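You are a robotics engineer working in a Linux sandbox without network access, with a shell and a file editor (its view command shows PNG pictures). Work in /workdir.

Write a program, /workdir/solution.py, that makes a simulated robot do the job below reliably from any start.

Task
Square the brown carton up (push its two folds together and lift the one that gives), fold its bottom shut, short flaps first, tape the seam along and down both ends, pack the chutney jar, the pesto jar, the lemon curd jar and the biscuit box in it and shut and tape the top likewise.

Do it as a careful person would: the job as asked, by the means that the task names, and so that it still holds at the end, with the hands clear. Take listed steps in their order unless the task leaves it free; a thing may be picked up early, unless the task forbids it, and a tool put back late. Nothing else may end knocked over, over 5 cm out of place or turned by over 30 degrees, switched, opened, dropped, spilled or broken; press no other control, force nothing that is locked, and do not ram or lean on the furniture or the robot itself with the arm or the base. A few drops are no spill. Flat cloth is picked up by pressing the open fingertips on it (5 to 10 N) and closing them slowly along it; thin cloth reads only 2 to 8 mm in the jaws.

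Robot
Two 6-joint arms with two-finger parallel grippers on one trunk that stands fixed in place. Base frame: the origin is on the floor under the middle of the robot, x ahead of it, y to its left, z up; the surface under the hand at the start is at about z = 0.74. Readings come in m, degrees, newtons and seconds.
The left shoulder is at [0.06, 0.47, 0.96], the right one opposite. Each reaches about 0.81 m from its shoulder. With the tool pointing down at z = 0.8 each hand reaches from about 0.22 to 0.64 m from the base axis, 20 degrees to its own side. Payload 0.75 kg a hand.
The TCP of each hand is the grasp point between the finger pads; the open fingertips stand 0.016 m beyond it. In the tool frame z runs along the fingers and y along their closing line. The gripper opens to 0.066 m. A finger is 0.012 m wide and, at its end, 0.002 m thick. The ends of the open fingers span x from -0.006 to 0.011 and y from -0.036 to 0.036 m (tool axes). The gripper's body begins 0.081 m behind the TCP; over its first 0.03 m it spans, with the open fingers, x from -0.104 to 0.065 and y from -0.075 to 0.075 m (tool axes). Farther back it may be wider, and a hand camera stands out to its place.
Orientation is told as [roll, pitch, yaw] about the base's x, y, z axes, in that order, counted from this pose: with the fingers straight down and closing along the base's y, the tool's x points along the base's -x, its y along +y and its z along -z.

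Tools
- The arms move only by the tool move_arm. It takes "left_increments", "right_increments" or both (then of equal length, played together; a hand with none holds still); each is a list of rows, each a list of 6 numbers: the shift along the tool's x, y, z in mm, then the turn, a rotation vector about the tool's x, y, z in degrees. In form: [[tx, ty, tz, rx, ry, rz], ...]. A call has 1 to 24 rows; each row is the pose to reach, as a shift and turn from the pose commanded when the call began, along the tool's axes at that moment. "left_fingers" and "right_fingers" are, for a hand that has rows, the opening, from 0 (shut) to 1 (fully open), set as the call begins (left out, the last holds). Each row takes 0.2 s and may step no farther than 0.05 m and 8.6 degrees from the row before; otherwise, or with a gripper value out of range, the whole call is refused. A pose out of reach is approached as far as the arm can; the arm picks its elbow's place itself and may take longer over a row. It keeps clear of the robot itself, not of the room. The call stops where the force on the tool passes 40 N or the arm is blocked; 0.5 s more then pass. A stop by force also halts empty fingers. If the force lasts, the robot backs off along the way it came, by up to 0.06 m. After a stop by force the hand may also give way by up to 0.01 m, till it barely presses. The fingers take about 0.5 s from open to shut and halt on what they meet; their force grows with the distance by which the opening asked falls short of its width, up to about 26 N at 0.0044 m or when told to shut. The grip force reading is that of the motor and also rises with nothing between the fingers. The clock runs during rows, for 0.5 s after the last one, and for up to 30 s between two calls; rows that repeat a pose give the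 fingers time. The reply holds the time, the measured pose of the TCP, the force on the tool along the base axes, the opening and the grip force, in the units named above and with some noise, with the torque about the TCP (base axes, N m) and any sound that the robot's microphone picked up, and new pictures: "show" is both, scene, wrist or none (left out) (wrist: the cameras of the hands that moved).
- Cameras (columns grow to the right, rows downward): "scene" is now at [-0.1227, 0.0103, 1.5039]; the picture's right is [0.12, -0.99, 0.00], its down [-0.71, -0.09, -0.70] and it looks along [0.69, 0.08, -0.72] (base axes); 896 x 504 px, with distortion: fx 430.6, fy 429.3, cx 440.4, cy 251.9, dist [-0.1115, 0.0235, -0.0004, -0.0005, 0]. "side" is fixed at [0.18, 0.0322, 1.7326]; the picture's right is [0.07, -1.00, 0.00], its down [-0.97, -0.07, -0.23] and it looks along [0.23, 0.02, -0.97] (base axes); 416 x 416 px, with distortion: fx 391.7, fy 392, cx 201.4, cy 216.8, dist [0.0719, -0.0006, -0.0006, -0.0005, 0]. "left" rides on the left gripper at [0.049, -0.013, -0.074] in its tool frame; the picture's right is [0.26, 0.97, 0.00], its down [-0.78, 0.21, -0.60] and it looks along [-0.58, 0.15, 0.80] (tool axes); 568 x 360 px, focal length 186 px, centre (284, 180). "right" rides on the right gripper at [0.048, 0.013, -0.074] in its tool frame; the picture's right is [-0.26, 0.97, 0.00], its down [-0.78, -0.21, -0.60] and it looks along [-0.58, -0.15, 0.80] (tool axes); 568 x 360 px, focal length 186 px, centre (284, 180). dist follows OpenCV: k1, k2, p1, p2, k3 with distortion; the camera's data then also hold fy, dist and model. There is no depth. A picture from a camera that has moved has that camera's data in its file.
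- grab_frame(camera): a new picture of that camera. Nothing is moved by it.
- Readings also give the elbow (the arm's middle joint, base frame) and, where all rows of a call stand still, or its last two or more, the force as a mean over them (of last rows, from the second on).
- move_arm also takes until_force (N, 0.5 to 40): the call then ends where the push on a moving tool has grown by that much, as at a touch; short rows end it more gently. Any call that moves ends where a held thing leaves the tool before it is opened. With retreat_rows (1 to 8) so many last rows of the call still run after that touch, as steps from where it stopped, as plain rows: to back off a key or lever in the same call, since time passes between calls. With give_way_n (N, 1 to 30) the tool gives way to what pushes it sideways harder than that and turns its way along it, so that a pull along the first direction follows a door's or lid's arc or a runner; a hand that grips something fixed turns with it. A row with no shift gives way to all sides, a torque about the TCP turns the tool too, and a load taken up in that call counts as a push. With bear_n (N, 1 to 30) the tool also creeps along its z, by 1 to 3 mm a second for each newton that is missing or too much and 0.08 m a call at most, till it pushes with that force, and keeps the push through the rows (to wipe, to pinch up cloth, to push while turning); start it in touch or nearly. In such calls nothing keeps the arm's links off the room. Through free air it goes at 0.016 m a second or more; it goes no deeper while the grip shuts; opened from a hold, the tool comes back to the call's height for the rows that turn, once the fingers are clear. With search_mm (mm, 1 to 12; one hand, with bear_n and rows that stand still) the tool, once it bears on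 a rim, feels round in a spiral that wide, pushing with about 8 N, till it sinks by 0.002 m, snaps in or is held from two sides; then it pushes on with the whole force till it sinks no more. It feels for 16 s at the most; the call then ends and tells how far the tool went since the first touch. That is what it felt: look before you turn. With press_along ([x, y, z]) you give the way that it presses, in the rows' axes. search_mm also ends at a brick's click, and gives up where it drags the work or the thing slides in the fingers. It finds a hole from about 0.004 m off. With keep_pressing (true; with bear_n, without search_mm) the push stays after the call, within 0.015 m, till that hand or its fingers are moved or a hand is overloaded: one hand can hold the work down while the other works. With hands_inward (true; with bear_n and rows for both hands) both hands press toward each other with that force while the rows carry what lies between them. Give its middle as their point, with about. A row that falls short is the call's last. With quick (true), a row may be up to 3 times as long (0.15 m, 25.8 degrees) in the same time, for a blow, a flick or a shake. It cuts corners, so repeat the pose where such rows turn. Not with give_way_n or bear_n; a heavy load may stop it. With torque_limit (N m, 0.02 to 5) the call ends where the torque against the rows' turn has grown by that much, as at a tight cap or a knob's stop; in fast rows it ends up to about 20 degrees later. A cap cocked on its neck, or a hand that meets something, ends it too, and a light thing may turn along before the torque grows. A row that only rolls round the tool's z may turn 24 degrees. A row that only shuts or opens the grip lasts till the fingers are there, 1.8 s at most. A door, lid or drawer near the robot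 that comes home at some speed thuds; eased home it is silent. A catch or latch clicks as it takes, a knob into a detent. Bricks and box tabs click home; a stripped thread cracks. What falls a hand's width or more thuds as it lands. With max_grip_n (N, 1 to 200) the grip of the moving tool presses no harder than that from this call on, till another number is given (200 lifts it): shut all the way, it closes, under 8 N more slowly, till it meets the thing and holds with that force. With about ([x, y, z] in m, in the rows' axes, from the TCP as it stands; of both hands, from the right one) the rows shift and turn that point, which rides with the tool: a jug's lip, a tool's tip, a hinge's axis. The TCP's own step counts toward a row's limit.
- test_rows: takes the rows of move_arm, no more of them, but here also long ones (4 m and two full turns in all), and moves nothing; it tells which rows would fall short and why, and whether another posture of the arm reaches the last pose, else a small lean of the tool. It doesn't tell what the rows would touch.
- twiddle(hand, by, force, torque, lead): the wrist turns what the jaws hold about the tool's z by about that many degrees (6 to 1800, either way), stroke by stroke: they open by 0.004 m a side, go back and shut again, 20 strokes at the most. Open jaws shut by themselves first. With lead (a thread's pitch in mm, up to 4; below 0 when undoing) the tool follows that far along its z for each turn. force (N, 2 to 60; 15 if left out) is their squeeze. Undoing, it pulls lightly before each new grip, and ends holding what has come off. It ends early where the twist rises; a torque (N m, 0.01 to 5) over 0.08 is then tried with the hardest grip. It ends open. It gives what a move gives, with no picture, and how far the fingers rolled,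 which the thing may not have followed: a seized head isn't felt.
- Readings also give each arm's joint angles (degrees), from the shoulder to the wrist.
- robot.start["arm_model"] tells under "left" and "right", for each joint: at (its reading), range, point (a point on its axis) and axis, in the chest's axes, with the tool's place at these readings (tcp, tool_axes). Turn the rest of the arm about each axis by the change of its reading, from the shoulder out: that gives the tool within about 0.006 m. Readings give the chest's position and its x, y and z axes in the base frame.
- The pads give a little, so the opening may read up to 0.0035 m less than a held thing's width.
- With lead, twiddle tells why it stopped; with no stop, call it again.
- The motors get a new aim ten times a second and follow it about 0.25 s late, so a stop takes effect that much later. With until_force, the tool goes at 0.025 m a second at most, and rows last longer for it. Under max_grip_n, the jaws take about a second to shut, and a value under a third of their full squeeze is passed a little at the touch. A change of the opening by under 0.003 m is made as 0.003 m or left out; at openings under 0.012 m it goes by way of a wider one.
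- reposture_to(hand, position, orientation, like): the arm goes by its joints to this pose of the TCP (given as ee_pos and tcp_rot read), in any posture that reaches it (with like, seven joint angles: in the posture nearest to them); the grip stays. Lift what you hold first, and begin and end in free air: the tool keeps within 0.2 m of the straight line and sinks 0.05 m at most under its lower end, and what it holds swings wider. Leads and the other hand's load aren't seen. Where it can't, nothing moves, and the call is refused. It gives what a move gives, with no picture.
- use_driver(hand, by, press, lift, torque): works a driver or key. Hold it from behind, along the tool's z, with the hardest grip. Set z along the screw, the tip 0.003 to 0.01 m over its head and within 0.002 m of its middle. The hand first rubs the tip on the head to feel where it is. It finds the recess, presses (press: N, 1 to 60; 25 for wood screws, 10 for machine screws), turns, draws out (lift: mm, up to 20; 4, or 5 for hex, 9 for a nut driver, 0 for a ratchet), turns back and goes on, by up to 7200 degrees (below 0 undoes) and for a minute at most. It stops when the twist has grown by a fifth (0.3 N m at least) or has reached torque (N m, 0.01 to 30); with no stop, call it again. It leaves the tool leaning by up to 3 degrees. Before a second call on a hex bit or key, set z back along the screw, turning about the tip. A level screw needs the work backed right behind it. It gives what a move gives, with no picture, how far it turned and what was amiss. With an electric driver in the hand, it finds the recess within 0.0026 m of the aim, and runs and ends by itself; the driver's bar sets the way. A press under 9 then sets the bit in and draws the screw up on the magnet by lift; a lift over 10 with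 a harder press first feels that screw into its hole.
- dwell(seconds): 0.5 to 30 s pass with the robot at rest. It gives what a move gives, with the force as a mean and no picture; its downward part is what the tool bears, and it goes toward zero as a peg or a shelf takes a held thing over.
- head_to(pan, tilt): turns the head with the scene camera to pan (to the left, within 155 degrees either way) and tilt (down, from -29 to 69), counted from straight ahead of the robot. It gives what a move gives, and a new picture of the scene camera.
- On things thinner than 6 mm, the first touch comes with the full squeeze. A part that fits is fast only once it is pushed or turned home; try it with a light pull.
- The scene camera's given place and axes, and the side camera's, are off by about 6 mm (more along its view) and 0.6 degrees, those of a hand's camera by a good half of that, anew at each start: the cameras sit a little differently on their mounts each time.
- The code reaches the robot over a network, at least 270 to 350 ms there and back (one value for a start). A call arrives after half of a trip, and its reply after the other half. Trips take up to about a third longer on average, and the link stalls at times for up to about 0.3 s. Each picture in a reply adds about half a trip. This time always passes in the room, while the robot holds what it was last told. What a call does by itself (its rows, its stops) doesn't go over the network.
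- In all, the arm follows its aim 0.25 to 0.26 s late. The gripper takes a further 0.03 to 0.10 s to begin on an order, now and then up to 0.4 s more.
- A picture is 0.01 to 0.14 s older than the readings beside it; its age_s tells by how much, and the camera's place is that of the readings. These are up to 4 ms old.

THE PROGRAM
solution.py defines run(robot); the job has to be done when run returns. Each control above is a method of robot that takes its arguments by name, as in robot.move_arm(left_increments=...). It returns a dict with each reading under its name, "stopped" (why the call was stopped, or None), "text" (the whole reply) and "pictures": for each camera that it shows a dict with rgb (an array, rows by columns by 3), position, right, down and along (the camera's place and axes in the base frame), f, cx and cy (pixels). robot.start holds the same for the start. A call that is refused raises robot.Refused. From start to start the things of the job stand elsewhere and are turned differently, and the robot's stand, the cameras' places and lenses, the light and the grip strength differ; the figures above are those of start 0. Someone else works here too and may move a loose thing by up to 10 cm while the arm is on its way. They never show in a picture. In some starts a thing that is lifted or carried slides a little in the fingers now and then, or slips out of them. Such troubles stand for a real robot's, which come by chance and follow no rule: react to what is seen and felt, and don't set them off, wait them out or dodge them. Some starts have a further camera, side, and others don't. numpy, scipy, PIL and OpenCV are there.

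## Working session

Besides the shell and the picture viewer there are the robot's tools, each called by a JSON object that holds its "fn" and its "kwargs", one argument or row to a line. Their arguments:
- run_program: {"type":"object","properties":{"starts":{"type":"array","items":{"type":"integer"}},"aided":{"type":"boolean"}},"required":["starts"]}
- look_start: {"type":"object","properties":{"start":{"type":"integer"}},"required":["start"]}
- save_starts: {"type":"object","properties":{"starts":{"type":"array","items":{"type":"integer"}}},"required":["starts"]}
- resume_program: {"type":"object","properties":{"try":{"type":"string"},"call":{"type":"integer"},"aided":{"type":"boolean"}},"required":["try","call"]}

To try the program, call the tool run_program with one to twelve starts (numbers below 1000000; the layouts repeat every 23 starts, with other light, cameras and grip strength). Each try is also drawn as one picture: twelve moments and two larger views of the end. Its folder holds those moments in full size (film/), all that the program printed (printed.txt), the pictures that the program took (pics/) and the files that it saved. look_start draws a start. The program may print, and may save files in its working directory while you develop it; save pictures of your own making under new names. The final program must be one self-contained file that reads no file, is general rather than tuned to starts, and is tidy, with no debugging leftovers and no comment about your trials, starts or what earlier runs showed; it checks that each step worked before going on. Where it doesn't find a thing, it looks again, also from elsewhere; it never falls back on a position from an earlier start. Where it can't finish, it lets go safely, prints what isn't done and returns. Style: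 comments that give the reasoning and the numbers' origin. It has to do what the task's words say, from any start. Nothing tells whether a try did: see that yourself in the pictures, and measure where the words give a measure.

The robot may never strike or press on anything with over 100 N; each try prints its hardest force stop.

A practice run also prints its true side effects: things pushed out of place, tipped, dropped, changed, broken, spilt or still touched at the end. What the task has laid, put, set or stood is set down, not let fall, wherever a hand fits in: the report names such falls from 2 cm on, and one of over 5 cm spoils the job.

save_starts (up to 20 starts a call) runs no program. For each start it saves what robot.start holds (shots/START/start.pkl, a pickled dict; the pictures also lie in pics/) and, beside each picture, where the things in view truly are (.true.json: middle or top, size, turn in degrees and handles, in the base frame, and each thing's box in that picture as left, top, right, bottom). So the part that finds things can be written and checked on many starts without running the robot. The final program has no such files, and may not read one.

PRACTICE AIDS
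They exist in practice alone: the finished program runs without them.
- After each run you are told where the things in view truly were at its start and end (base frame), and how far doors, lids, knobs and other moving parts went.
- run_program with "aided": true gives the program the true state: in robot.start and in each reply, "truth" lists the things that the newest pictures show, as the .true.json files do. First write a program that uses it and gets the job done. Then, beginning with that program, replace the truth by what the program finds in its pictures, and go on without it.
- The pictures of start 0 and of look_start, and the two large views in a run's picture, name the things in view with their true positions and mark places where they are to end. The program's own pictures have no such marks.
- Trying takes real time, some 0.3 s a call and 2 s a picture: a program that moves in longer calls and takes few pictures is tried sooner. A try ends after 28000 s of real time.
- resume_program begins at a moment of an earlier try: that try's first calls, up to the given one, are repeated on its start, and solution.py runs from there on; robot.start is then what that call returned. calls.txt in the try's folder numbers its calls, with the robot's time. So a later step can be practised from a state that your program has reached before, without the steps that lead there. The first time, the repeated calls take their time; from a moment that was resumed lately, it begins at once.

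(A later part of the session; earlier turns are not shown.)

```bash
cd /workdir && cat src/c_room.py src/z_run.py
```

```text
# ----------------------------------------------------------------------------
# What must not be touched, and the state of the job.
# ----------------------------------------------------------------------------
PARKED = vec(40, -9, 96, 0, 93, 5)  # either arm's joints with the hand high on its own side
ASIDE = vec(0, -9, 96, 0, 93, 0)  # the same, out of the scene camera's way


def block(x, y, z):
    return np.array(list(itertools.product(*(np.linspace(a, b, int((b - a) / 0.025) + 2) for a, b in (x, y, z)))))


# The gripper in the tool's frame: rail, depth camera, hand camera, wrist, and the open fingers' backs.
GRIPPER = np.vstack([block((-0.023, 0.023), (-0.075, 0.075), (-0.111, -0.081)),
                     block((-0.104, -0.04), (-0.022, 0.022), (-0.13, -0.085)),
                     block((0.037, 0.065), (-0.026, 0.026), (-0.088, -0.06)),
                     block((-0.035, 0.035), (-0.035, 0.035), (-0.24, -0.111))])
FINGERS = np.array([(x * width, y * back, z) for z, width, back in ((0.014, 0.006, 0.036), (-0.01, 0.011, 0.047),
                                                                    (-0.03, 0.015, 0.056), (-0.055, 0.02, 0.065))
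                    for x in (-1, 1) for y in (-1, 1)])


def posts(points, radius, top):
    """Obstacles are upright cylinders: x, y, radius and height of the top."""
    return np.array([(*point[:2], radius, top) for point in points]).reshape(-1, 4)


NOTHING = posts([], 0, 0)


def gun_posts(front, nose):
    """The lying tape gun, from its handle's front end: handle, roll, and the arm that bears the roller."""
    left = np.cross(Z, nose)
    return np.vstack([posts(np.linspace(front, front - nose * 0.125, 7), 0.015, TABLE + 0.045),
                      posts([front + nose * 0.058 + left * 0.03], 0.053, TABLE + 0.06),
                      posts(np.linspace(front, front + nose * 0.155 - left * 0.03, 7), 0.02, TABLE + 0.06)])


def midline(points, half, count):
    middle = points.mean(0)
    way = np.linalg.svd(points - middle)[2][0]
    return np.linspace(middle - way * half, middle + way * half, count)


def distance(points, obstacles):
    """From the nearest of the points to the nearest obstacle."""
    beside = np.linalg.norm(points[:, None, :2] - obstacles[:, :2], axis=2) - obstacles[:, 2]
    return np.maximum(beside, points[:, 2:] - obstacles[:, 3]).min(initial=1)


def leeway(arm, pose, obstacles, carton=None):
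    """How far (m) the hand at this pose is from trouble; below 0 it is in it.

    A degree to a joint's limit or to a nearly straight wrist counts as 3 mm.  The robot's own platform ends
    at x = 0.2 and z = 0.82, and the robot refuses to bring a wrist within 0.12 m of its shoulder's axis.
    """
    found = arm.postures(pose)
    if not found or arm.span(pose) > REACH:
        return -1.0
    wrist = pose[0] - pose[1][:, 2] * HAND - arm.shoulder
    points = pose[0] + np.vstack([GRIPPER, FINGERS]) @ pose[1].T
    margins = [room(found[0]) * 0.003, (found[0][4] - 15) * 0.003, np.hypot(*wrist[:2]) - 0.12,
               np.maximum(points[:, 0] - 0.2, points[:, 2] - 0.82).min(), distance(points, obstacles)]
    if carton:
        middles, axes, halves = carton.boards()
        margins.append((abs(np.einsum("bij,nbj->nbi", axes, points[:, None] - middles)) - halves).max(2).min())
    return min(margins)


# How far the carton's freedoms are in doubt when it is looked for, in each of its states.
FLAT = changes(0.02, 0.003, 0.3, 5)
LYING = changes(0.02, 0.001, 0.5, 6, corner=12, upper=2, lower=2)
HANGING = changes(0.012, 0.005, 3, 3, corner=12, upper=3, lower=2)
STANDING = changes(0.015, 0.001, 0.5, 6, corner=8, upper=12, lower=2)
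HELD = changes(0.008, 0.001, 0.5, 4, corner=3, upper=10, lower=1)
TAPED = changes(0.015, 0.001, 0.5, 6, corner=1, upper=2, lower=2)
WIDE = 20, 14, 10, 7, 5, 4, 3  # how many pixels off an edge is sought, round by round, after a rough guess


class Job:
    """The robot, and what it has seen."""

    def __init__(self, robot):
        self.body = Body(robot)
        self.eyes = Eyes(self.body)
        self.carton = self.edge = self.tray = self.gun = None
        self.gun_home = None  # where the tape gun lay, till it is put back
        self.aloft = ()  # the arms that hold the carton off the table
        self.carried = None  # the thing to pack that is in the left hand
        self.packed = []
        self.passes = 0  # with the tape gun, over the seam that is in work

    def views(self, arm, spot):
        """Pictures to seek a thing in: the scene camera's, then a hand's from above round `spot`."""
        yield self.eyes.look()
        for swing in (0, -25, 25):
            out = turn(Z, swing) @ unit(flat(spot - arm.shoulder))
            self.body.travel({arm: tips_at(flat(spot) - out * 0.14 + Z * 0.97, leaning(out, 5))}, fingers={arm: 1})
            yield self.eyes.look(arm.name)

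    def seek(self, name, finder, arm, spot):
        for view in self.views(arm, spot):
            found = finder(view)
            if found is not None:
                return found
        raise Failed(f"the {name} is nowhere to be seen")

    def survey(self):
        """Look over the table with the arms aside."""
        self.body.travel(dict.fromkeys(self.body.arms, ASIDE))
        self.edge = find_table_edge(self.eyes.look())
        self.tray = self.seek("tray", find_tray, self.body.left, vec(0.5, 0.2, 0))
        self.seek_gun()

    def seek_gun(self):
        right = self.body.right
        ahead = flat(right.shoulder) + X * 0.42
        self.gun = self.seek("tape gun", lambda view: find_gun(view, ahead, 0.35), right, ahead)

    def obstacles(self):
        """The tray, the row of things down its middle, and the tape gun."""
        return np.vstack([posts(self.tray, 0.002, TABLE + 0.013), gun_posts(*self.gun),
                          posts(midline(self.tray, 0.14, 12), 0.03, TRAY_FLOOR + JAR[1])])

    def locate(self, doubt, *hands, guess=None):
        """Find the carton near where it should be; failing that, farther off, and then with all cameras."""
        guess = guess or self.carton
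        views = [self.eyes.look(camera) for camera in ("scene", *(arm.name for arm in hands))]
        carton, shares = self.eyes.fit(guess, doubt, views)
        for more in ((), [arm for arm in self.body.arms if arm.offsets.any() and arm not in hands]):
            if shares[0] < 0.75:
                views += [self.eyes.look(arm.name) for arm in more]
                other, others = self.eyes.fit(views[0].search(guess, 110, 50), doubt, views, WIDE)
                if others[0] > shares[0]:
                    carton, shares = other, others
        if shares[0] < 0.5:
            raise Failed("the carton does not look as it should")
        self.carton = carton
        return carton

    def relocate(self, *options):
        """After a mishap: of several (guess, doubt) as to how the carton is now, take what fits the picture best."""
        view = self.eyes.look()
        carton, shares = max((self.eyes.fit(start, doubt, [view], WIDE) for guess, doubt in options
                              for start in (guess, view.search(guess, 110, 50))), key=lambda fit: fit[1][0])
        if shares[0] < 0.6:
            raise Failed("the carton does not look as it should")
        self.carton = carton
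        return carton

    def free_place(self, x, y, along, overhang, gap):
        """The place for the standing carton nearest to (x, y) that has its middle `overhang` behind the
        table's edge and keeps `gap` from the tray.
        """
        place = vec(max(x, self.edge + overhang), y, TABLE)
        corners = np.array([along * i * 0.104 + np.cross(Z, along) * j * 0.079 for i, j in ((1, 1), (1, -1), (-1, -1), (-1, 1))])
        while distance(rim(place + corners), self.obstacles()) < gap and place[1] > -0.14:
            place -= Y * 0.005
        return place


# The seam's direction.  For taping, the right hand has to reach round both ends with the gun; for packing,
# the left hand has to reach down into the far corners.
TAPING, PACKING = heading(148), heading(160)

# Postures that look at the flat carton and between them move every joint widely: of some hundred such
# postures, the seven that leave the least doubt in the fingertips' place (0.8 mm).
VIEWPOINTS = {
    "left": ((43, 35, 85, 78, 55, -55), (43, 48, 42, 31, 88, -96), (81, 37, 70, -63, 69, -135), (79, 29, 96, -74, 55, -92),
             (77, 41, 60, -40, 76, 23), (76, 45, 44, -21, 86, 88), (32, 53, 51, 73, 81, 111)),
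    "right": ((6, 34, 70, 53, 98, 117), (72, 47, 47, -28, 105, 54), (79, 19, 110, -68, 81, 14), (84, 34, 86, -56, 89, -108),
              (79, 37, 75, -54, 102, -144), (21, 36, 55, 28, 92, -160), (18, 22, 100, 55, 65, -20))}


def calibrate(job):
    """Use the flat carton as a target to find the joints' offsets and how the three cameras are mounted.

    As read, the fingertips are up to 15 mm and 6 degrees off; afterwards they agree with the pictures to 1 or 2 mm.
    """
    body, eyes = job.body, job.eyes
    for _ in range(3):
        job.locate(FLAT)
        views = [eyes.look()]
        for arm in body.arms:
            for q in VIEWPOINTS[arm.name]:
                body.travel({arm: vec(*q)}, fingers={arm: 1}, rest=2)
                views.append(eyes.look(arm.name))
            body.travel({arm: PARKED})
        views.append(eyes.look())
        before = dict(eyes.errors)
        carton, shares = eyes.fit(lying(job.carton.wall(LEFT)[0], job.carton.along), changes(0.02, 0.0005, 0.1, 3), views,
                                  (36, 30, 20, 12, 8, 5, 4, 3, 3), learn=True)
        if min(shares[0], shares[-1]) > 0.7 and np.median(shares) > 0.7:
            job.carton = carton
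            for arm in body.arms:
                arm.offsets = eyes.errors[arm.name][6:]
                body.reposture(arm, ASIDE)
            return
        eyes.errors = before  # the carton was moved meanwhile
    raise Failed("the cameras do not agree about the carton")


# ----------------------------------------------------------------------------
# The job.
# ----------------------------------------------------------------------------
def let_go(job):
    """Set down whatever is held, and bring the hands clear."""
    body = job.body
    left, right = body.arms
    for arm in body.arms:
        arm.take_stock()
        arm.lost = True  # an overloaded arm gives way without saying so
    if job.aloft:
        arms, job.aloft = job.aloft, ()
        body.feel(dict.fromkeys(arms, -Z), 0.12, lag=0.005)
    if job.carried:
        put_back(job)
    gun = job.gun_home and holds_gun(right)
    if gun:
        side = job.carton.side
        body.move({right: [right.shifted(Z * 0.05 + side * 0.05), right.shifted(Z * 0.09 + side * 0.18)]}, step=0.012)
    else:
        right.nose, right.load = Z * TIP, (0.0, Z)
    free = [left] if gun else body.arms
    body.move({}, fingers={arm: 0.5 if holds_card(arm) else min(arm.gap / 0.066, 1) for arm in free}, rest=3)
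    low = [arm for arm in free if arm.tips[2] < 1.0]
    if low:
        body.move({arm: [backed(arm.goal, 0.03), (flat(backed(arm.goal, 0.05)[0]) + Z * 1.02, arm.goal[1])] for arm in low},
                  step=0.015)
    for arm in free:
        body.travel({arm: PARKED})
    if gun:
        return_gun(job)


def look_again(job, stage):
    """Find out what a mishap has made of the carton."""
    carton = job.carton
    if stage is square_up:
        upright = standing(carton.centre, unit(flat(carton.along)))
        job.relocate(*((lying(*flat_frame(carton), corner), LYING) for corner in (2, 28)),
                     *((upright.but(corner=corner), STANDING) for corner in (30, 60, 85)))
    elif stage is turn_over:
        job.relocate((carton, TAPED))
    elif stage is not get_ready:
        # Seen edge on, a long flap hardly shows: only those angles are tried that it can have sprung back to.
        sprung = np.minimum(carton.upper[2:], carton.upper[2:] * 0.55)
        options = carton.upper, (50, 50, *sprung), (85, 85, *sprung), (*carton.upper[:2], -22, -22), -22
        job.relocate(*((carton.but(upper=upper), STANDING) for upper in options))


STAGES = ((get_ready, "finding the things"), (square_up, "squaring the carton up"),
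          (seal, "shutting and taping the bottom"), (turn_over, "turning the carton upright"),
          (spread_flaps, "spreading the top flaps"), (pack, "packing"), (seal, "shutting and taping the top"))
TRIES = 4


def see_through(job, stage, name):
    """Do a stage, beginning it anew after a mishap.  Tells whether it is done."""
    mishaps = Failed, job.body.robot.Refused
    for attempt in range(TRIES):
        try:
            if attempt:
                look_again(job, stage)
            stage(job)
            return True
        except mishaps as mishap:
            print(f"While {name}: {mishap}.")
        for _ in range(TRIES):
            with contextlib.suppress(*mishaps):
                let_go(job)
                break
    return False


def run(robot):
    job = Job(robot)
    for index, (stage, name) in enumerate(STAGES):
        if not see_through(job, stage, name):
            print("Not done: " + ", ".join(name for _, name in STAGES[index:]) + ".")
            return
    print("The carton is packed, shut and taped.")
```

```bash
cd /workdir && cat src/f_tape.py src/g_turn.py
```

```text
# ----------------------------------------------------------------------------
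# Taping.  Lifted by the front of its handle, the gun swings nose down between the pads till the handle's tail
# rests against the gripper, after 46 to 54 degrees.  That is its seat.
# ----------------------------------------------------------------------------
SEAT = 49.0


def seated(seat):
    """The held gun in the tool's frame: its axes (nose, left, the roller's axle) and the middle of its roller."""
    axes = turn(Y, -seat) @ np.diag([1.0, -1.0, -1.0])
    return axes, axes @ vec(0.202, -0.033, 0.011)


def holds_gun(arm):
    return 0.018 < arm.gap < 0.04  # the handle reads 22 mm, and more when it is askew


def gun_grasp(arm, gun, lift=0.0):
    """The hand on the lying gun's handle, or on the way up from it, on which the roller stays put.

    The hand leans a little to keep the wrist bent, and turns off the handle's line where the wrist's range ends.
    """
    front, nose = gun
    point = flat(front) - nose * 0.03
    for skew in sorted(range(-14, 15), key=abs):
        way = turn(Z, skew) @ nose
        axes = tool_axes(leaning(way, 8)[:, 2], way)
        low, high = (arm.postures(arm.within_reach((point + Z * (TABLE + z), axes)))[0] for z in (0.026, 0.25))
        if min(room(low - arm.offsets), room(high - arm.offsets)) > 3.5 and low[5] * high[5] > 0:
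            return point + nose * np.interp(lift, (0.03, 0.12), (0, 0.04)) + Z * (TABLE + 0.026 + lift), axes
    raise Failed("the right hand cannot reach the tape gun")


def take_gun(job):
    body, right = job.body, job.body.right
    for _ in range(4):
        body.travel({right: ASIDE}, fingers={right: 1})
        job.seek_gun()
        body.travel({right: (gun_grasp(right, job.gun)[0] + Z * 0.17, gun_grasp(right, job.gun)[1])})
        found = find_gun(job.eyes.look("right"), job.gun[0], 0.2)
        if found is None or np.linalg.norm(flat(found[0] - job.gun[0])) > 0.025:
            continue
        job.gun = found
        point, axes = gun_grasp(right, found)
        body.travel({right: (point + Z * 0.05, axes)})
        body.place({right: (point, axes)}, step=0.012)
        body.grip({right: 0}, max_grip_n=11)  # in a hard grip it would not swing
        if holds_gun(right):
            job.gun_home = job.gun_home or found
            right.load = 2.0, seated(SEAT)[1] / 2
            with contextlib.suppress(Stopped):
                body.move({right: [gun_grasp(right, found, lift) for lift in (0.06, 0.12, 0.22)]}, step=0.012, rest=3)
            body.grip({right: 0}, max_grip_n=200)
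            if holds_gun(right):
                right.nose = seated(SEAT)[1]
                return
        right.load = 0.0, Z
        body.grip({right: 1}, max_grip_n=200)
        body.move({right: (flat(right.goal[0]) + Z * 0.95, right.goal[1])})
    raise Failed("the right hand does not get hold of the tape gun")


def swing_gun(body, pose):
    """The held gun stands out by 0.2 m: it makes its turns with the arm raised, well over the carton."""
    q = body.right.posture(pose)
    body.travel({body.right: vec(q[0], -9, 85, *q[3:])})
    body.travel({body.right: q}, rest=2)


def return_gun(job):
    body, right = job.body, job.body.right
    swing_gun(body, gun_grasp(right, job.gun_home, 0.22))
    right.nose, right.load = Z * TIP, (0.0, Z)
    body.move({right: [gun_grasp(right, job.gun_home, lift) for lift in (0.12, 0.06, 0.002)]}, step=0.01)
    body.grip({right: 1})
    job.gun, job.gun_home = job.gun_home, None
    body.move({right: right.shifted(Z * 0.15)})
    body.travel({right: PARKED})


def roller_at(carton, seat, along, height, slope, roll=0.0):
    """The hand's pose that has the roller's middle `along` the seam and `height` over the shut flaps.

    The handle stands `slope` degrees up from the way of travel; `roll` turns the gun about the seam.
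    """
    a, s = carton.along, carton.side
    gun, roller = seated(seat)
    nose = -turn(s, -slope) @ a
    axes = turn(a, roll) @ np.column_stack([nose, np.cross(s, nose), s]) @ gun.T
    return carton.lid + a * along + Z * height - axes @ roller, axes


def find_seat(job, seat):
    """See where the held gun's tape is, from a guess of the seat: a degree of swing moves it by 3 mm.

    The tape is a band 48 mm wide, with a log ratio of red to blue of 0.9 and more where card has 0.7.  Seen
    aslant, it seems 4 to 8 mm farther right than it is.  That is left in, as the gun can only swing to the right.
    """
    point, axes = job.body.right.pose
    gun, roller = seated(seat)
    nose, left, axle = (axes @ gun).T
    colours = job.eyes.look().strip(point + axes @ roller - left * 0.01 - nose * 0.012, -nose, axle, 0.025)
    tint = np.clip(np.median(colours[..., 0] - colours[..., 2], 0), 0.3, 0.9)
    band = np.correlate(tint, np.repeat((-1 / 16, 0, 1 / 45, 0, -1 / 16), (8, 4, 45, 4, 8)), "valid")
    if band.max() < 0.35 or band.argmax() in (0, len(band) - 1):
        return None
    return seat - (band.argmax() - len(band) // 2) / 3.2


def lay_tape(job):
    """Lay the tape up the far wall, along the seam and down the near wall, and cut it there.

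    The roller (12 mm radius) touches a wall 115 mm from the middle.  The gun lays tape only while its handle
    is within 110 degrees of the way of travel and the roller presses with some 5 N; every 20 mm are heard to
    rip off the roll.
    """
    body = job.body
    left, right = body.arms
    carton = squared(job.locate(HELD, guess=job.carton.but(upper=90)))
    a, s = carton.along, carton.side
    point, axes = roller_at(carton, SEAT, -0.145, 0.02, 112, -14)
    swing_gun(body, (point + s * 0.13, axes))
    seat = find_seat(job, SEAT)
    if seat is None:
        raise Failed("the tape gun does not sit in the hand as it should")
    right.nose = seated(seat)[1]

    def roll(*stages, push=None, step=0.005):
        body.move({right: [roller_at(carton, seat, *stage) for stage in stages]}, step=step, swing=3,
                  push=None if push is None else {right: push})

    # On the far wall a steady push pries the jaws open, so the tape is dabbed on, with the handle as flat as
    # the arm allows: with the wrist more than 0.52 m out, a weak shoulder no longer lifts the gun.  The harder
    # the dab, the farther the roller sinks.
    for slope in range(136, 110, -2):
        pose = roller_at(carton, seat, -0.13, -0.02, slope, -14)
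        if right.span(pose) < 0.57 and np.linalg.norm(flat(backed(pose, HAND)[0] - right.shoulder)) < 0.52:
            break
    roll((-0.14, -0.038, slope, -14), step=0.02)
    body.place({right: roller_at(carton, seat, -0.13, -0.038, slope, -14)})
    for height in (-0.038, -0.021, -0.002):
        for force, sink in ((6, 0), (8, 0.004), (9, 0.009)):
            roll((-0.128, height + sink, slope, -14), push=0 * Z, step=0.01)
            body.heard.clear()
            roll((-0.112, height + sink, slope, -14), push=a * force, step=0.03)
            if body.heard:
                break
    roll((-0.125, 0.002, slope, -14), push=0 * Z)
    roll((-0.118, 0.025, slope - 12, -14), (-0.085, 0.024, 84))  # pressed down sooner, it catches on the edge
    seat = find_seat(job, seat) or seat  # hard dabs swing the gun
    body.place({right: roller_at(carton, seat, -0.085, 0.024, 84)})
    body.heard.clear()
    # Pressed down too hard, the hand gives sideways and the gun swings: so the height is found by touch.
    if not body.feel({right: -Z}, 0.027, lag=0.0015, step=0.003):
        raise Failed("the roller does not meet the carton")
    low = (right.pose[0] + right.pose[1] @ right.nose - carton.lid)[2] - 0.004
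    roll((-0.085, low, 84), push=-Z * 4)
    roll((-0.005, low, 100))
    if body.heard.count("rip") < 2:
        raise Failed("the tape does not take")

    # Half taped, the flaps stay shut: the left hand leaves the seam and holds the carton by its left edge.
    body.move({left: [left.shifted(Z * 0.03 + a * 0.01), left.shifted(Z * 0.05 + a * 0.05 - s * 0.08),
                      left.shifted(Z * 0.05 + a * 0.05 - s * 0.16)]}, push={left: 0 * Z}, step=0.015)
    point, axes = tips_at(on_flap(carton, LEFT, 90, 0.021, 0.002) - a * 0.035, leaning(turn(Z, 16) @ s, 48))
    body.travel({left: (point + Z * 0.04 - s * 0.05, axes)})
    body.place({left: (point + Z * 0.02, axes)})
    body.move({left: (point, axes)}, push={left: -Z * 8}, step=0.006)

    carton = carton.but(centre=carton.centre - s * 0.007 * (job.passes % 2))  # after a miss, allow for more swing
    job.passes += 1
    roll((0.03, low, 85), (0.06, 0.008, 65), (0.095, 0.008, 47))
    roll((0.13, 0.010, 33), push=-Z)
    # The pressed roller hangs a centimetre and more below its goal.  On the low, upright carton the gripper is
    # rolled up to clear the robot's platform down to a depth of 36 mm; on the high one down, to spare the shoulder.
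    deepest, lean = (0.036, 8) if carton.lower.min() > 45 else (0.04, -8)
    roll((0.135, 0.0, 16, lean), push=0 * Z)
    for depth in np.arange(0.002, 0.04, 0.005):
        roll((0.111, -depth, 16, lean), push=-a * 5)
        if (carton.lid - right.pose[0] - right.pose[1] @ right.nose)[2] > deepest - 0.003 or right.lag[2] < -0.001:
            break
    roll((0.113, -depth - 0.008, 21, lean))
    roll((0.115, -depth - 0.008, 55))  # the blade meets the tape at about 48 degrees
    roll((0.145, -depth, 52), (0.145, 0.06, 60), push=0 * Z, step=0.01)
    body.move({right: right.shifted(s * 0.2 + Z * 0.05)})
    body.move({left: [left.shifted(Z * 0.03), left.shifted(Z * 0.1 - s * 0.08)]}, push={left: 0 * Z}, step=0.012)
    body.travel({left: PARKED})


def taped(view, start, along, across, length):
    """Whether tape lies on every 20 mm of a line: 8 to 18 mm from it, the colour is not that of 30 to 42 mm."""
    colours = view.strip(start, along, across, length)
    cells = colours.reshape(-1, 20, *colours.shape[1:])[:, 6:14].mean(1)
    aside = abs(np.arange(cells.shape[1]) - cells.shape[1] // 2)
    change = cells[:, (aside >= 8) & (aside <= 18)].mean(1) - cells[:, (aside >= 30) & (aside <= 42)].mean(1)
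    return np.linalg.norm(change, axis=1).min() > 0.07


def check_tape(job):
    """Whether tape runs along the whole seam and 40 mm down either end.  The far one takes the hand's camera."""
    body, right = job.body, job.body.right
    carton = squared(job.locate(TAPED, guess=job.carton.but(upper=90)))
    a, s = carton.along, carton.side
    near, far = (carton.lid + a * (LENGTH / 2 + BOARD) * sign for sign in (1, -1))
    scene = job.eyes.look()
    back = unit(s * 0.5 - a)
    body.travel({right: tips_at(far + back * 0.11 + Z * 0.05, leaning(-back, -15))}, fingers={right: 1})
    hand = job.eyes.look("right")
    body.travel({right: PARKED})
    return taped(scene, far + a * BOARD, a, s, LENGTH) and taped(scene, near, -Z, s, 0.04) and taped(hand, far, -Z, s, 0.04)


def seal(job):
    """Fold the upper end shut and tape it, or do what is left of that after a mishap."""
    if job.locate(STANDING).lower.min() < 45:
        if abs(job.carton.corner - 90) > 15:
            square_up(job)
    elif job.carton.upper.max() < 10:
        draw_aside(job)
    if not (is_shut(job.carton) and check_tape(job)):
        for step in (fold_flaps, take_gun, lay_tape, return_gun):
            step(job)
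        if not check_tape(job):
            raise Failed("the tape does not cover the seam and both ends")
    job.passes = 0


# ----------------------------------------------------------------------------
# Turning the carton upright and opening its top for the hand.
# ----------------------------------------------------------------------------
def turn_over(job):
    """Squeeze the long walls and turn the carton half round between the hands.

    The right hand's open fingertips stand square on their wall and grip it; the left one's shut, slanting tips
    slide on theirs and are only the pivot.
    """
    body = job.body
    left, right = body.arms
    level, lifted = TABLE + 0.103, TABLE + 0.172  # by its centre of gravity; high enough for its corners to swing
    landed = TABLE + FLAP + HEIGHT + BOARD - (level - TABLE)

    def hands(place, yaw, roll, height, gap=0.0):
        # The right hand begins and ends rolled by 45 degrees, and its wrist is raised a little, or it would
        # meet the table.  The left one leans far enough to clear the carton, but keeps its camera above the jars.
        a, s = heading(yaw), heading(yaw + 90)
        middle, half = flat(place) + Z * height, WIDTH / 2 + BOARD + gap
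        back = turn(s, -45 - roll) @ a
        return {right: tips_at(middle + s * half, tool_axes(-s - back * back[2] * 0.17, back)),
                left: tips_at(middle - s * half, leaning(s, np.interp(height, (level, lifted), (44, 58))))}

    def squeeze(yaw, force):
        return {left: heading(yaw + 90) * force, right: heading(yaw + 90) * -force}

    if job.carton.lower.min() > 45:
        return
    for _ in range(3):
        start = job.locate(TAPED).centre, max(bearing(job.carton.along) % 360, 160)  # the squeeze turns it so far
        body.travel(hands(*start, 0, 0.97, 0.05), fingers={left: 0, right: 1})
        body.place(hands(*start, 0, level, 0.02))
        if np.linalg.norm(job.locate(TAPED).centre - start[0]) < 0.006:
            break
        body.move(hands(*start, 0, 0.97, 0.05))
    body.move(hands(*start, 0, level), step=0.006)
    body.move({}, push=squeeze(start[1], 7), rest=2)
    job.aloft = body.arms
    body.move(hands(*start, 0, level + 0.028), step=0.01)
    end = job.free_place(0.38, -0.07, heading(170), 0.08, 0.02), 170
    body.move(hands(*end, 0, lifted), push=squeeze(end[1], 7), step=0.01, swing=4)
    for roll in (45, 90, 135, 180):
        body.move(hands(*end, roll, lifted), step=0.01)
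        job.carton = standing(end[0], heading(end[1]), shut=True) if roll > 45 else job.carton.but(centre=end[0] + Z * job.carton.centre[2])
    body.move(hands(*end, 180, landed + 0.02), step=0.01, swing=4)
    body.move(hands(*end, 180, landed), step=0.006)
    job.aloft = ()
    body.move(hands(*end, 180, landed + 0.002, 0.02), push=squeeze(end[1], 0), step=0.008)
    body.move(hands(*end, 180, 0.97, 0.05))
    body.travel({left: PARKED, right: PARKED})
    job.locate(STANDING)


def long_hold(arm, carton, angle=None):
    side, tilt, offset = (LEFT, 10, 0.025) if arm.name == "left" else (RIGHT, -15, -0.01)
    return nip(carton, side, carton.upper[side] if angle is None else angle, carton.along, tilt, offset)


def short_hold(arm, carton, angle=None):
    side, back, tilt, offset = (NEAR, -carton.side, 10, 0) if arm.name == "left" else (FAR, carton.side, 19, 0.01)
    return nip(carton, side, carton.upper[side] if angle is None else angle, back, tilt, offset)


def take_both(job, hold):
    return take_flaps(job, {arm: functools.partial(hold, arm) for arm in job.body.arms[::-1]})


def bend_both(job, hold, stages):
    """Take the two pinched flaps through stages of (carton, the flaps' angle), and let them go."""
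    body = job.body
    job.aloft = body.arms
    body.move({arm: [hold(arm, *stage) for stage in stages] for arm in body.arms}, step=0.01, swing=4)
    job.aloft = ()
    leave_flaps(body, *body.arms)
    body.move({arm: arm.shifted(Z * 0.03) for arm in body.arms})
    body.travel(dict.fromkeys(body.arms, PARKED))


def spread_flaps(job):
    """Carry the carton by its long flaps to where it is packed, and bend all four flaps out by 55 degrees.

    They come back to about 27, which lets the hand in.  Opposite flaps are bent together, or the carton would rise.
    """
    ahead = max(0, job.edge + 0.06 - 0.34)  # farther ahead it has to be farther left too, for the left hand to reach it
    goal = standing(job.free_place(0.34, -0.055 + ahead, PACKING, 0.06, 0.015), PACKING, shut=True)
    carton, raised = take_both(job, long_hold), changes(height=0.008)
    bend_both(job, long_hold, [(carton.changed(raised), -10), (goal.changed(raised), -15), (goal, -35), (goal, -56), (goal, -28)])
    job.locate(STANDING, guess=goal.but(upper=(*carton.upper[:2], -26, -26)))
    carton = take_both(job, short_hold)
    bend_both(job, short_hold, [(carton, angle) for angle in (-15, -30, -42, -54, -40, -28)])
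    if job.locate(STANDING, guess=carton.but(upper=-26)).upper.max() > -15:
        raise Failed("the top flaps do not stay spread")


def draw_aside(job):
    """Slide the packed carton by its long flaps to where it is taped."""
    goal = standing(job.free_place(0.34, -0.12, TAPING, 0.065, 0.03), TAPING, shut=True)
    for _ in range(3):
        if np.linalg.norm(job.carton.crease(FAR)[0] - goal.crease(FAR)[0]) < 0.02:
            return
        carton = take_both(job, long_hold)
        bend_both(job, long_hold, [(carton, -22), (goal, -22)])
        job.locate(STANDING, guess=goal.but(upper=carton.upper))
    raise Failed("the packed carton does not follow the hands")
```

```bash
cd /workdir && cat dev/dry.py dev/t1.py && cat dev/hooks.py && cat dev/ed.py
```

```text
"""dry.py LAYOUT step,step,... : play steps offline with perfect tracking and perfect guesses"""
import glob,os,sys
for f in sorted(glob.glob('/workdir/src/*.py')): exec(compile(open(f).read(),f,'exec'))
exec(open('/workdir/dev/hooks.py').read())
from scipy.spatial import cKDTree
np.set_printoptions(precision=3,suppress=True,linewidth=200)
def jp(q): return ' '.join('%4.0f'%x for x in q) if q is not None else 'none'
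def _box(x,y,z,d=.012):
    g=[np.linspace(a,b,int(abs(b-a)/d)+2) for a,b in(x,y,z)]; P=np.stack(np.meshgrid(*g,indexing='ij'),-1).reshape(-1,3)
    return P[np.any([np.isclose(P[:,i],e) for i,r in enumerate((x,y,z)) for e in r],0)]
def handpts(arm): return np.vstack([_box((-.023,.023),(-.075,.075),(-.111,-.081)),_box((-.104,-.04),(-.022,.022),(-.13,-.085)),_box((.037,.065),(.013*arm.sign-.013,.013*arm.sign+.013),(-.088,-.06)),_box((-.035,.035),(-.035,.035),(-.22,-.111))])
def fingerpts(g):
    P=[]
    for z in np.linspace(.016,-.081,12):
        t=(.016-z)/.075; w=.002+.03*min(t*1.2,1); x=.006+.014*min(t,1)
        P+=[(i,sg*(g/2+j),z) for sg in(1,-1) for i in(-x,0,x) for j in np.linspace(0,w,4)]
    return np.array(P)
def gunpts():
    P=[(e,n,z) for e in np.linspace(-.153,-.033,12) for n in(-.03,-.006) for z in(-.012,.012)]
    P+=[(.04+.051*np.cos(t),.0115+.051*np.sin(t),z) for t in np.linspace(0,6.28,24) for z in(-.025,0,.025)]
    return (np.array(P)-(.141,-.0505,0))@GUN_AXES.T+ROLLER
def boxd(P,B):
    m,ax,h=B; d=np.abs(np.einsum('bij,nbj->nbi',ax,P[:,None]-m))-h
    return (np.linalg.norm(np.maximum(d,0),axis=2)+np.minimum(d.max(2),0)).min()
def mom(R,q):
    e,w,(t,ax)=R.chain(q); u=unit(flat(w-R.shoulder)); x=lambda v:(v-R.shoulder)@u
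    return .79*x(e)*.7+.74*x(e+(w-e)*.63)+.9*x(w+ax[:,2]*.09)+R.load[0]/10*x(t+ax@R.load[1])
VERBOSE=False; SEATED=float(os.environ.get('SEAT',49))
class FakeBody(_Body):
    def __init__(s,job):
        s.job=job; s.left,s.right=s.arms=Arm('left'),Arm('right'); s.T={}; s.heard=type('H',(),dict(clear=lambda *a:0,count=lambda *a:9))(); s.n=0; s.time=0; s.tr={a:[] for a in s.arms}; s.open={a:.066 for a in s.arms}; s.HP={a:handpts(a) for a in s.arms}
        for a in s.arms:
            a.joints=a.told_joints=PARKED; a.told=a.pose=a.chain(a.joints)[2]; a.gap=.0035; a.force=np.zeros(3); a.lose_command()
            def aim(pose,a=a,f=Arm.aim):
                q0=a.goal_joints; r=f(a,pose); s.tr[a].append((a.goal_joints,np.abs(a.goal_joints-q0).max())); return r
            a.aim=aim
    def reposture(s,a,q): a.joints=a.told_joints=q; a.told=a.pose=a.chain(q)[2]; a.lose_command(); a.lost=False
    def send(s,rows,fingers=None,**o):
        for a,f in (fingers or {}).items(): s.open[a]=.066*f; a.gap=.022 if 'gun' in where() else getattr(s,'width',.0035) if f==0 else .066*f
        n=max(len(s.tr[a]) for a in s.arms); cl={a:{} for a in s.arms}; hh=9; s.time+=n*.2+1; s.n+=1; j=s.job; ob=j.obstacles() if where().split(':')[0] not in('take_thing','put_in','bring_nearer') else np.vstack([posts([],0,0)]+[t.posts() for t in sorted([t for t in j.things if t not in j.packed],key=lambda t:np.linalg.norm(t.top-s.left.shoulder))[1:]]); B=j.carton.boards()
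        for i in range(n):
            PP=[]
            for a in s.arms:
                p,R=a.chain(s.tr[a][min(i,len(s.tr[a])-1)][0] if s.tr[a] else a.goal_joints)[2]
                P=p+s.HP[a]@R.T; gun=a.nose[0]>.05
                if gun: P=np.vstack([P,p+gunpts()@R.T])
                PP.append(np.vstack([P,p+fingerpts(s.open[a])@R.T]))
                if s.tr[a]:
                    for k,v in dict(box=boxd(P[::2],B),plat=np.maximum(P[:,0]-.2,P[:,2]-.825).min(),obst=distance(P[::2],ob),table=P[:,2].min()-.74).items(): cl[a][k]=min(v,cl[a].get(k,9))
            hh=min(hh,cKDTree(PP[0]).query(PP[1])[0].min())
        for a in rows:
            a.pose=a.goal; a.joints=a.told_joints=a.goal_joints; a.sent=rows[a][-1]; t=s.tr[a]; s.tr[a]=[]
            if not t: continue
            w=min(room(q) for q,_ in t),min(abs(q[4]) for q,_ in t),max(d for _,d in t),min(np.hypot(*(a.chain(q)[1]-a.shoulder)[:2]) for q,_ in t)
            sp=max(np.linalg.norm(a.chain(q)[1]-a.shoulder) for q,_ in t); mo=max(mom(a,q) for q,_ in t); bad=mo>float(os.environ.get('MO',1.03)) or (sp>float(os.environ.get('SP',9))) or w[0]<6 or w[1]<20 or w[2]>17 or w[3]<.135 or hh<.012 or min(cl[a].values())<float(os.environ.get('BAD',.008))
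            if (bad or VERBOSE) and len(t)>1: print(where(),a.name[0],jp(a.joints),ii(a.tips,1000),'room %.0f q5 %.0f step %.0f rad %.2f'%w,'sp %.0f m%.2f'%(sp*1000,mo),'hh %.3f'%hh if hh<.03 else '',*['%s %.3f'%kv for kv in cl[a].items() if kv[1]<float(os.environ.get('CL',.02))])
    def call(s,*a,**k): return dict(text='',stopped=None)
    def feel(s,ways,reach,*a,**k): s.move({a:a.shifted(w*reach*.4) for a,w in ways.items()}); return list(ways)
class FakeJob(_Job):
    def __init__(s,layout):
        s.body=FakeBody(s); s.eyes=type('E',(),dict(look=lambda *a:None))(); globals()['find_gun']=lambda *a:s.gun
        s.edge,s.tray,s.gun,fl,s.sq=pickle.load(open('/workdir/v/layouts.pkl','rb'))[layout]; s.carton=lying(*fl); s.packed=[]; s.gun_home=s.carried=None
        import json; T={}
        for f in glob.glob('/workdir/shots/%d/pics/*.true.json'%layout):
            d=json.load(open(f)); T.update({t['name']:t for t in d['things']})
        s.things=[Thing(flat(t['centre'])+Z*t['foot_top_z'][1],None if 'jar' in n else heading(t['yaw']+90)) for n,t in T.items() if 'jar' in n or 'biscuit' in n]
        globals()['things_in']=lambda job,v,around,half:[t for t in s.things if t not in s.packed and np.abs(t.top-around)[:2].max()<half]
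        globals()['taped']=lambda *a:True; globals()['find_seat']=lambda job,c:SEATED; globals()['check_hold']=globals()['check_shut']=lambda *a:None
    def locate(s,doubt,*hands,guess=None,**k): s.carton=guess or s.carton; return s.carton
    def survey(s): pass
    def seek_gun(s): pass
    def peek(s,*a): pass
    def mark(s,*a): pass
def play(job,*steps):
    for st in steps:
        try: st(job); print('== %s done t %.0f'%(st.__name__,job.body.time))
        except Failed as e: print('FAILED',e,*['%s:%d'%(f.name,f.lineno) for f in traceback.extract_tb(e.__traceback__)[1:]]); return
exec(open('/workdir/dev/dry.py').read())
for l in map(int,sys.argv[2:]):
    print('######',l); j=FakeJob(l); w=sys.argv[1]
    if 'q' in w: play(j,square_up)
    j.carton=standing(j.free_place(0.365, -0.09, TAPING, 0.08, 0.03)+vec(float(os.environ.get('DX',0)),0,0),heading(float(os.environ.get('YAW',148))))
    if 'b' in w: play(j,seal)
    j.carton=j.carton.but(upper=90)
    if 'f' in w: play(j,turn_over,spread_flaps)
    j.carton=standing(j.free_place(0.34, -0.055+max(0,j.edge-.28), PACKING, 0.06, 0.015),PACKING,True).but(upper=-26)
    if 'p' in w: play(j,pack)
    if 't' in w: play(j,seal)

# ======================= development hooks =======================
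import builtins,pickle,os,glob,sys,traceback,time as _time
np.set_printoptions(precision=4, suppress=True, linewidth=200)
_log=open('log.txt','a') if os.path.exists('.link') else None
def log(*a):
    builtins.print(*a,file=_log,flush=True) if _log else builtins.print(*a)
A=vec
def ii(v,k=1): return '('+' '.join('%.0f'%(x*k) for x in v)+')'
def true_carton(T,top=False):
    g=lambda n:T.get('brown carton '+n)
    c=T['brown carton']; new=c.get('at',0)
    fresh=lambda n:g(n) is not None and g(n).get('at',0)>=new-3
    w=[n for n in('left wall','back wall','right wall') if fresh(n)] or ['left wall']
    up=unit(A(*g(w[0])['axis'])); corner=g(w[0])['now']; corner=180-corner if w[0]=='back wall' else corner
    for n,sg in(('back bottom',1),('front top',1),('back top',-1),('front bottom',-1)):
        if fresh(n+' flap'): a=A(*g(n+' flap')['axis'])*sg; break
    else: a=heading(c['yaw'])
    a=unit(a-(a@up)*up); ax=np.column_stack([a,np.cross(up,a),up])
    ang=lambda e:[(g(n+' '+e+' flap') or {}).get('now',0) for n in('right','left','back','front')]
    C=Carton(np.zeros(3),ax,corner,ang('bottom'),ang('top')); C.centre=A(*c['centre'])-C.wall(LEFT)[0]
    if top or (top is None and up[2]<-.5):
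        C=Carton(C.centre,ax*(-1,1,-1),180-corner,C.lower[[1,0,2,3]],C.upper[[1,0,2,3]])
    return C
def cstr(C): return '%s yaw %.0f tilt %.0f c%.0f u%s'%(ii(C.centre,1000),bearing(C.along),np.degrees(np.arccos(min(1,abs(C.up[2])))),C.corner,ii(C.upper))+(' l'+ii(C.lower) if np.abs(C.lower).max()>4 and np.abs(C.lower-90).max()>4 else '')
_Body=Body
class Body(_Body):
    def __init__(s,robot):
        _Body.__init__(s,robot); s.n=0; s.T={}; s.time=0; s.note(robot.start)
    def note(s,r):
        for t in r.get('truth') or []: s.T[t['name']]=dict(t,at=s.n)
        s.time=r.get('time_s',s.time)
        if r.get('stopped'): log('STOPPED',s.n,r['stopped'][:110],where())
        ex=[l for l in r['text'].split('\n') if l and not l.startswith(('left_','right_','chest','head pan','time_s','taken','left joints allow','right joints allow','stops so far','stopped in'))]
        if ex: log('  [%d]'%s.n,' | '.join(ex)[:200])
    def call(s,name,**k):
        r=_Body.call(s,name,**k); s.n+=1; s.note(r)
        if name=='move_arm': _trace.write('%d %s %s\n'%(s.n,where(),' '.join('%s%s lag%s F%s g%.1f q5 %.0f'%(a.name[0],ii(a.pose[0]+a.pose[1]@a.nose,1000),ii(a.lag,1000),ii(a.force),a.gap*1000,a.joints[4]) for a in s.arms if a.name+'_increments' in k))); _trace.flush()
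        if name=='move_arm' and s.T and where().split(':')[0] in WATCH:
            w=where(); s.call('grab_frame',camera='scene'); o='      T '+cstr(true_carton(s.T,None)).replace('tilt 0 ','').split(' l(')[0] if 'brown carton' in s.T else ''
            if s.right.nose[0]>.05: o+=gun_truth(s)
            _trace.write(o+'\n')
        return r
WATCH=()
def gun_truth(b):
    t=b.T.get('red tape gun'); R=b.right
    if not t or t['at']<b.n-1 or not t.get('handles'): return ' gun?'
    c=A(*t['centre']); h=A(*t['handles'][0]); Gm=R.pose[1]@GUN_AXES
    d0=Gm@unit(A(.093,.018,0)); d=unit(c-h); ax=np.cross(d0,d); Gt=turn(ax,np.degrees(np.arcsin(np.linalg.norm(ax))))@Gm
    r=c+Gt@A(.141,-.0505,0); C=true_carton(b.T,None); F=squared(C).axes; top=C.centre+Z*(HEIGHT/2+BOARD/2)
    r0=R.pose[0]+R.pose[1]@ROLLER; rg=R.goal[0]+R.goal[1]@ROLLER; phi=lambda G:np.degrees(np.arctan2(-G[2,0],-G[:,0]@F[:,0]))
    if not hasattr(b,'shift'): b.shift=b.job.carton.centre-C.centre
    r0=r0-b.shift; rg=rg-b.shift; dt=R.pose[1].T@d
    return ' | roller%s read%s goal%s phi %.0f %.0f %.0f tool%s seat %.1f %.1f'%(ii((r-top)@F,1000),ii((r0-top)@F,1000),ii((rg-top)@F,1000),phi(Gt),phi(Gm),phi(R.goal[1]@GUN_AXES),ii((r-r0)@R.pose[1]@GUN_AXES,1000),np.degrees(np.arctan2(dt[2],dt[0])),np.degrees(np.arcsin(dt[1])))
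_trace=open('trace.txt' if _log else os.devnull,'a')
def where():
    f=sys._getframe(2)
    while f and f.f_code.co_name in('call','send','move','place','settle','grip','travel','feel','note','locate','look','fit','reposture','peek','roll','bend','push_short_flaps','push_flap'): f=f.f_back
    return '%s:%d'%(f.f_code.co_name,f.f_lineno) if f else ''
_Eyes=Eyes
class Eyes(_Eyes):
    def look(s,camera='scene'):
        v=_Eyes.look(s,camera); v.n=s.body.n; return v
    def fit(s,carton,doubt,views,*a,**k):
        before=pickle.dumps((carton.__dict__,doubt,[(v.n,v.camera,v.joints) for v in views],s.errors,a,k))
        r=_Eyes.fit(s,carton,doubt,views,*a,**k); s.shares=r[1]; s.fits=getattr(s,'fits',0)+1
        with open('fits.pkl' if _log else os.devnull,'ab') as f: pickle.dump((s.body.n,before,s.body.T),f)
        return r
_Job=Job
class Job(_Job):
    def __init__(s,robot):
        _Job.__init__(s,robot); s.hist={}; s.body.job=s
    def locate(s,*a,**k):
        s.eyes.fits=0
        try: C=_Job.locate(s,*a,**k)
        except Failed: s.compare(None); raise
        s.body.__dict__.pop('shift',0); s.compare(C); return C
    def compare(s,C):
        b=s.body; o='#%d %s sh%s%s'%(b.n,where(),ii(s.eyes.shares,100),' x%d'%s.eyes.fits if s.eyes.fits>1 else '')
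        if 'brown carton' in b.T:
            t=true_carton(b.T,None); o+=' T '+cstr(t)
            if C: o+=' | d%s r%s c%.0f u%s'%(ii(C.centre-t.centre,1000),ii(rotvec(C.axes@t.axes.T)),C.corner-t.corner,ii(C.upper-t.upper))
        elif C: o+=' E '+cstr(C)
        log(o)
    def peek(s,tag=''):
        """the truth alone"""
        b=s.body
        if b.T: b.call('grab_frame',camera='scene')
        if 'brown carton' in b.T: log('#%d %s %s T %s'%(b.n,where(),tag,cstr(true_carton(b.T,None))))
    def mark(s,tag):
        b=s.body; own={k:(v.__dict__ if isinstance(v,_Carton) else [t.__dict__ for t in v] if k=='packed' else None if k=='carried' else v) for k,v in s.__dict__.items() if k not in('body','eyes','hist')}
        s.hist[tag]=pickle.dumps(dict(n=b.n,T=b.T,own=own,errors=s.eyes.errors,left=b.left.__dict__,right=b.right.__dict__))
        if _log: pickle.dump(s.hist,open('hist.pkl','wb'))
        log('== %s call %d t %.0f'%(tag,b.n,b.time))
    def restore(s,run,tag):
        b=s.body; s.hist=pickle.load(open(glob.glob('/workdir/runs/%s/hist.pkl'%run)[0],'rb')); st=pickle.loads(s.hist[tag])
        b.n=st['n']; b.T=st['T']; s.eyes.errors=st['errors']; s.__dict__.update(st['own'])
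        if s.carton: s.carton=Carton(*[s.carton[k] for k in('centre','axes','corner','upper','lower')])
        s.packed=[Thing(t['top'],t['way']) for t in s.packed]
        for a in b.arms: a.__dict__.update(st[a.name])
_Carton=Carton
def dev(robot,steps,resume=None):
    """resume=(run, name of the step to begin with)"""
    job=Job(robot); names=[s.__name__ for s in steps]; names=[n+"'"*names[:i].count(n) for i,n in enumerate(names)]
    if resume: job.restore(*resume)
    try:
        for name,step in list(zip(names,steps))[names.index(resume[1]) if resume else 0:]:
            job.mark(name); step(job)
        job.mark('end'); job.peek('end')
    except Exception as e:
        log('FAILED',job.body.n,repr(e),*['%s:%d'%(f.name,f.lineno) for f in traceback.extract_tb(e.__traceback__)[1:]]); job.peek('failed')
    job.body.call('head_to',pan=150,tilt=-25)
    return job

_take_gun=take_gun
def take_gun(job):
    global GUN_AXES,ROLLER
    GUN_AXES,ROLLER=seated(SEAT); _take_gun(job); b=job.body
    if b.T:
        b.call('grab_frame',camera='right'); b.call('grab_frame',camera='scene'); log('#%d gun'%(b.n-1),gun_truth(b)[-40:],'gap %.1f'%(b.right.gap*1000))
GUN_AXES,ROLLER=seated(SEAT)
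_find_seat=find_seat
def find_seat(job,seat):
    global GUN_AXES,ROLLER
    b=job.body; r=_find_seat(job,seat)
    log('#%d seat %s dz %s'%(b.n,r and round(r,1),r and round((seat-r)*3.5)),gun_truth(b)[-40:] if b.T else '')
    if r: GUN_AXES,ROLLER=seated(r)
    return r
def taped(view,start,along,across,length,f=taped):
    c=view.strip(start,along,across,length); c=c.reshape(-1,20,141,3)[:,6:14].mean(1); a=abs(np.arange(141)-70)
    log('  tape #%d'%view.n,ii(np.linalg.norm(c[:,(a>=8)&(a<=18)].mean(1)-c[:,(a>=30)&(a<=42)].mean(1),axis=1),100)); return f(view,start,along,across,length)
def sub(p,*pairs):
    p='/workdir/src/'+p; s=open(p).read()
    for a,b in pairs:
        assert s.count(a)==1,(p,a,s.count(a)); s=s.replace(a,b)
    open(p,'w').write(s)
```

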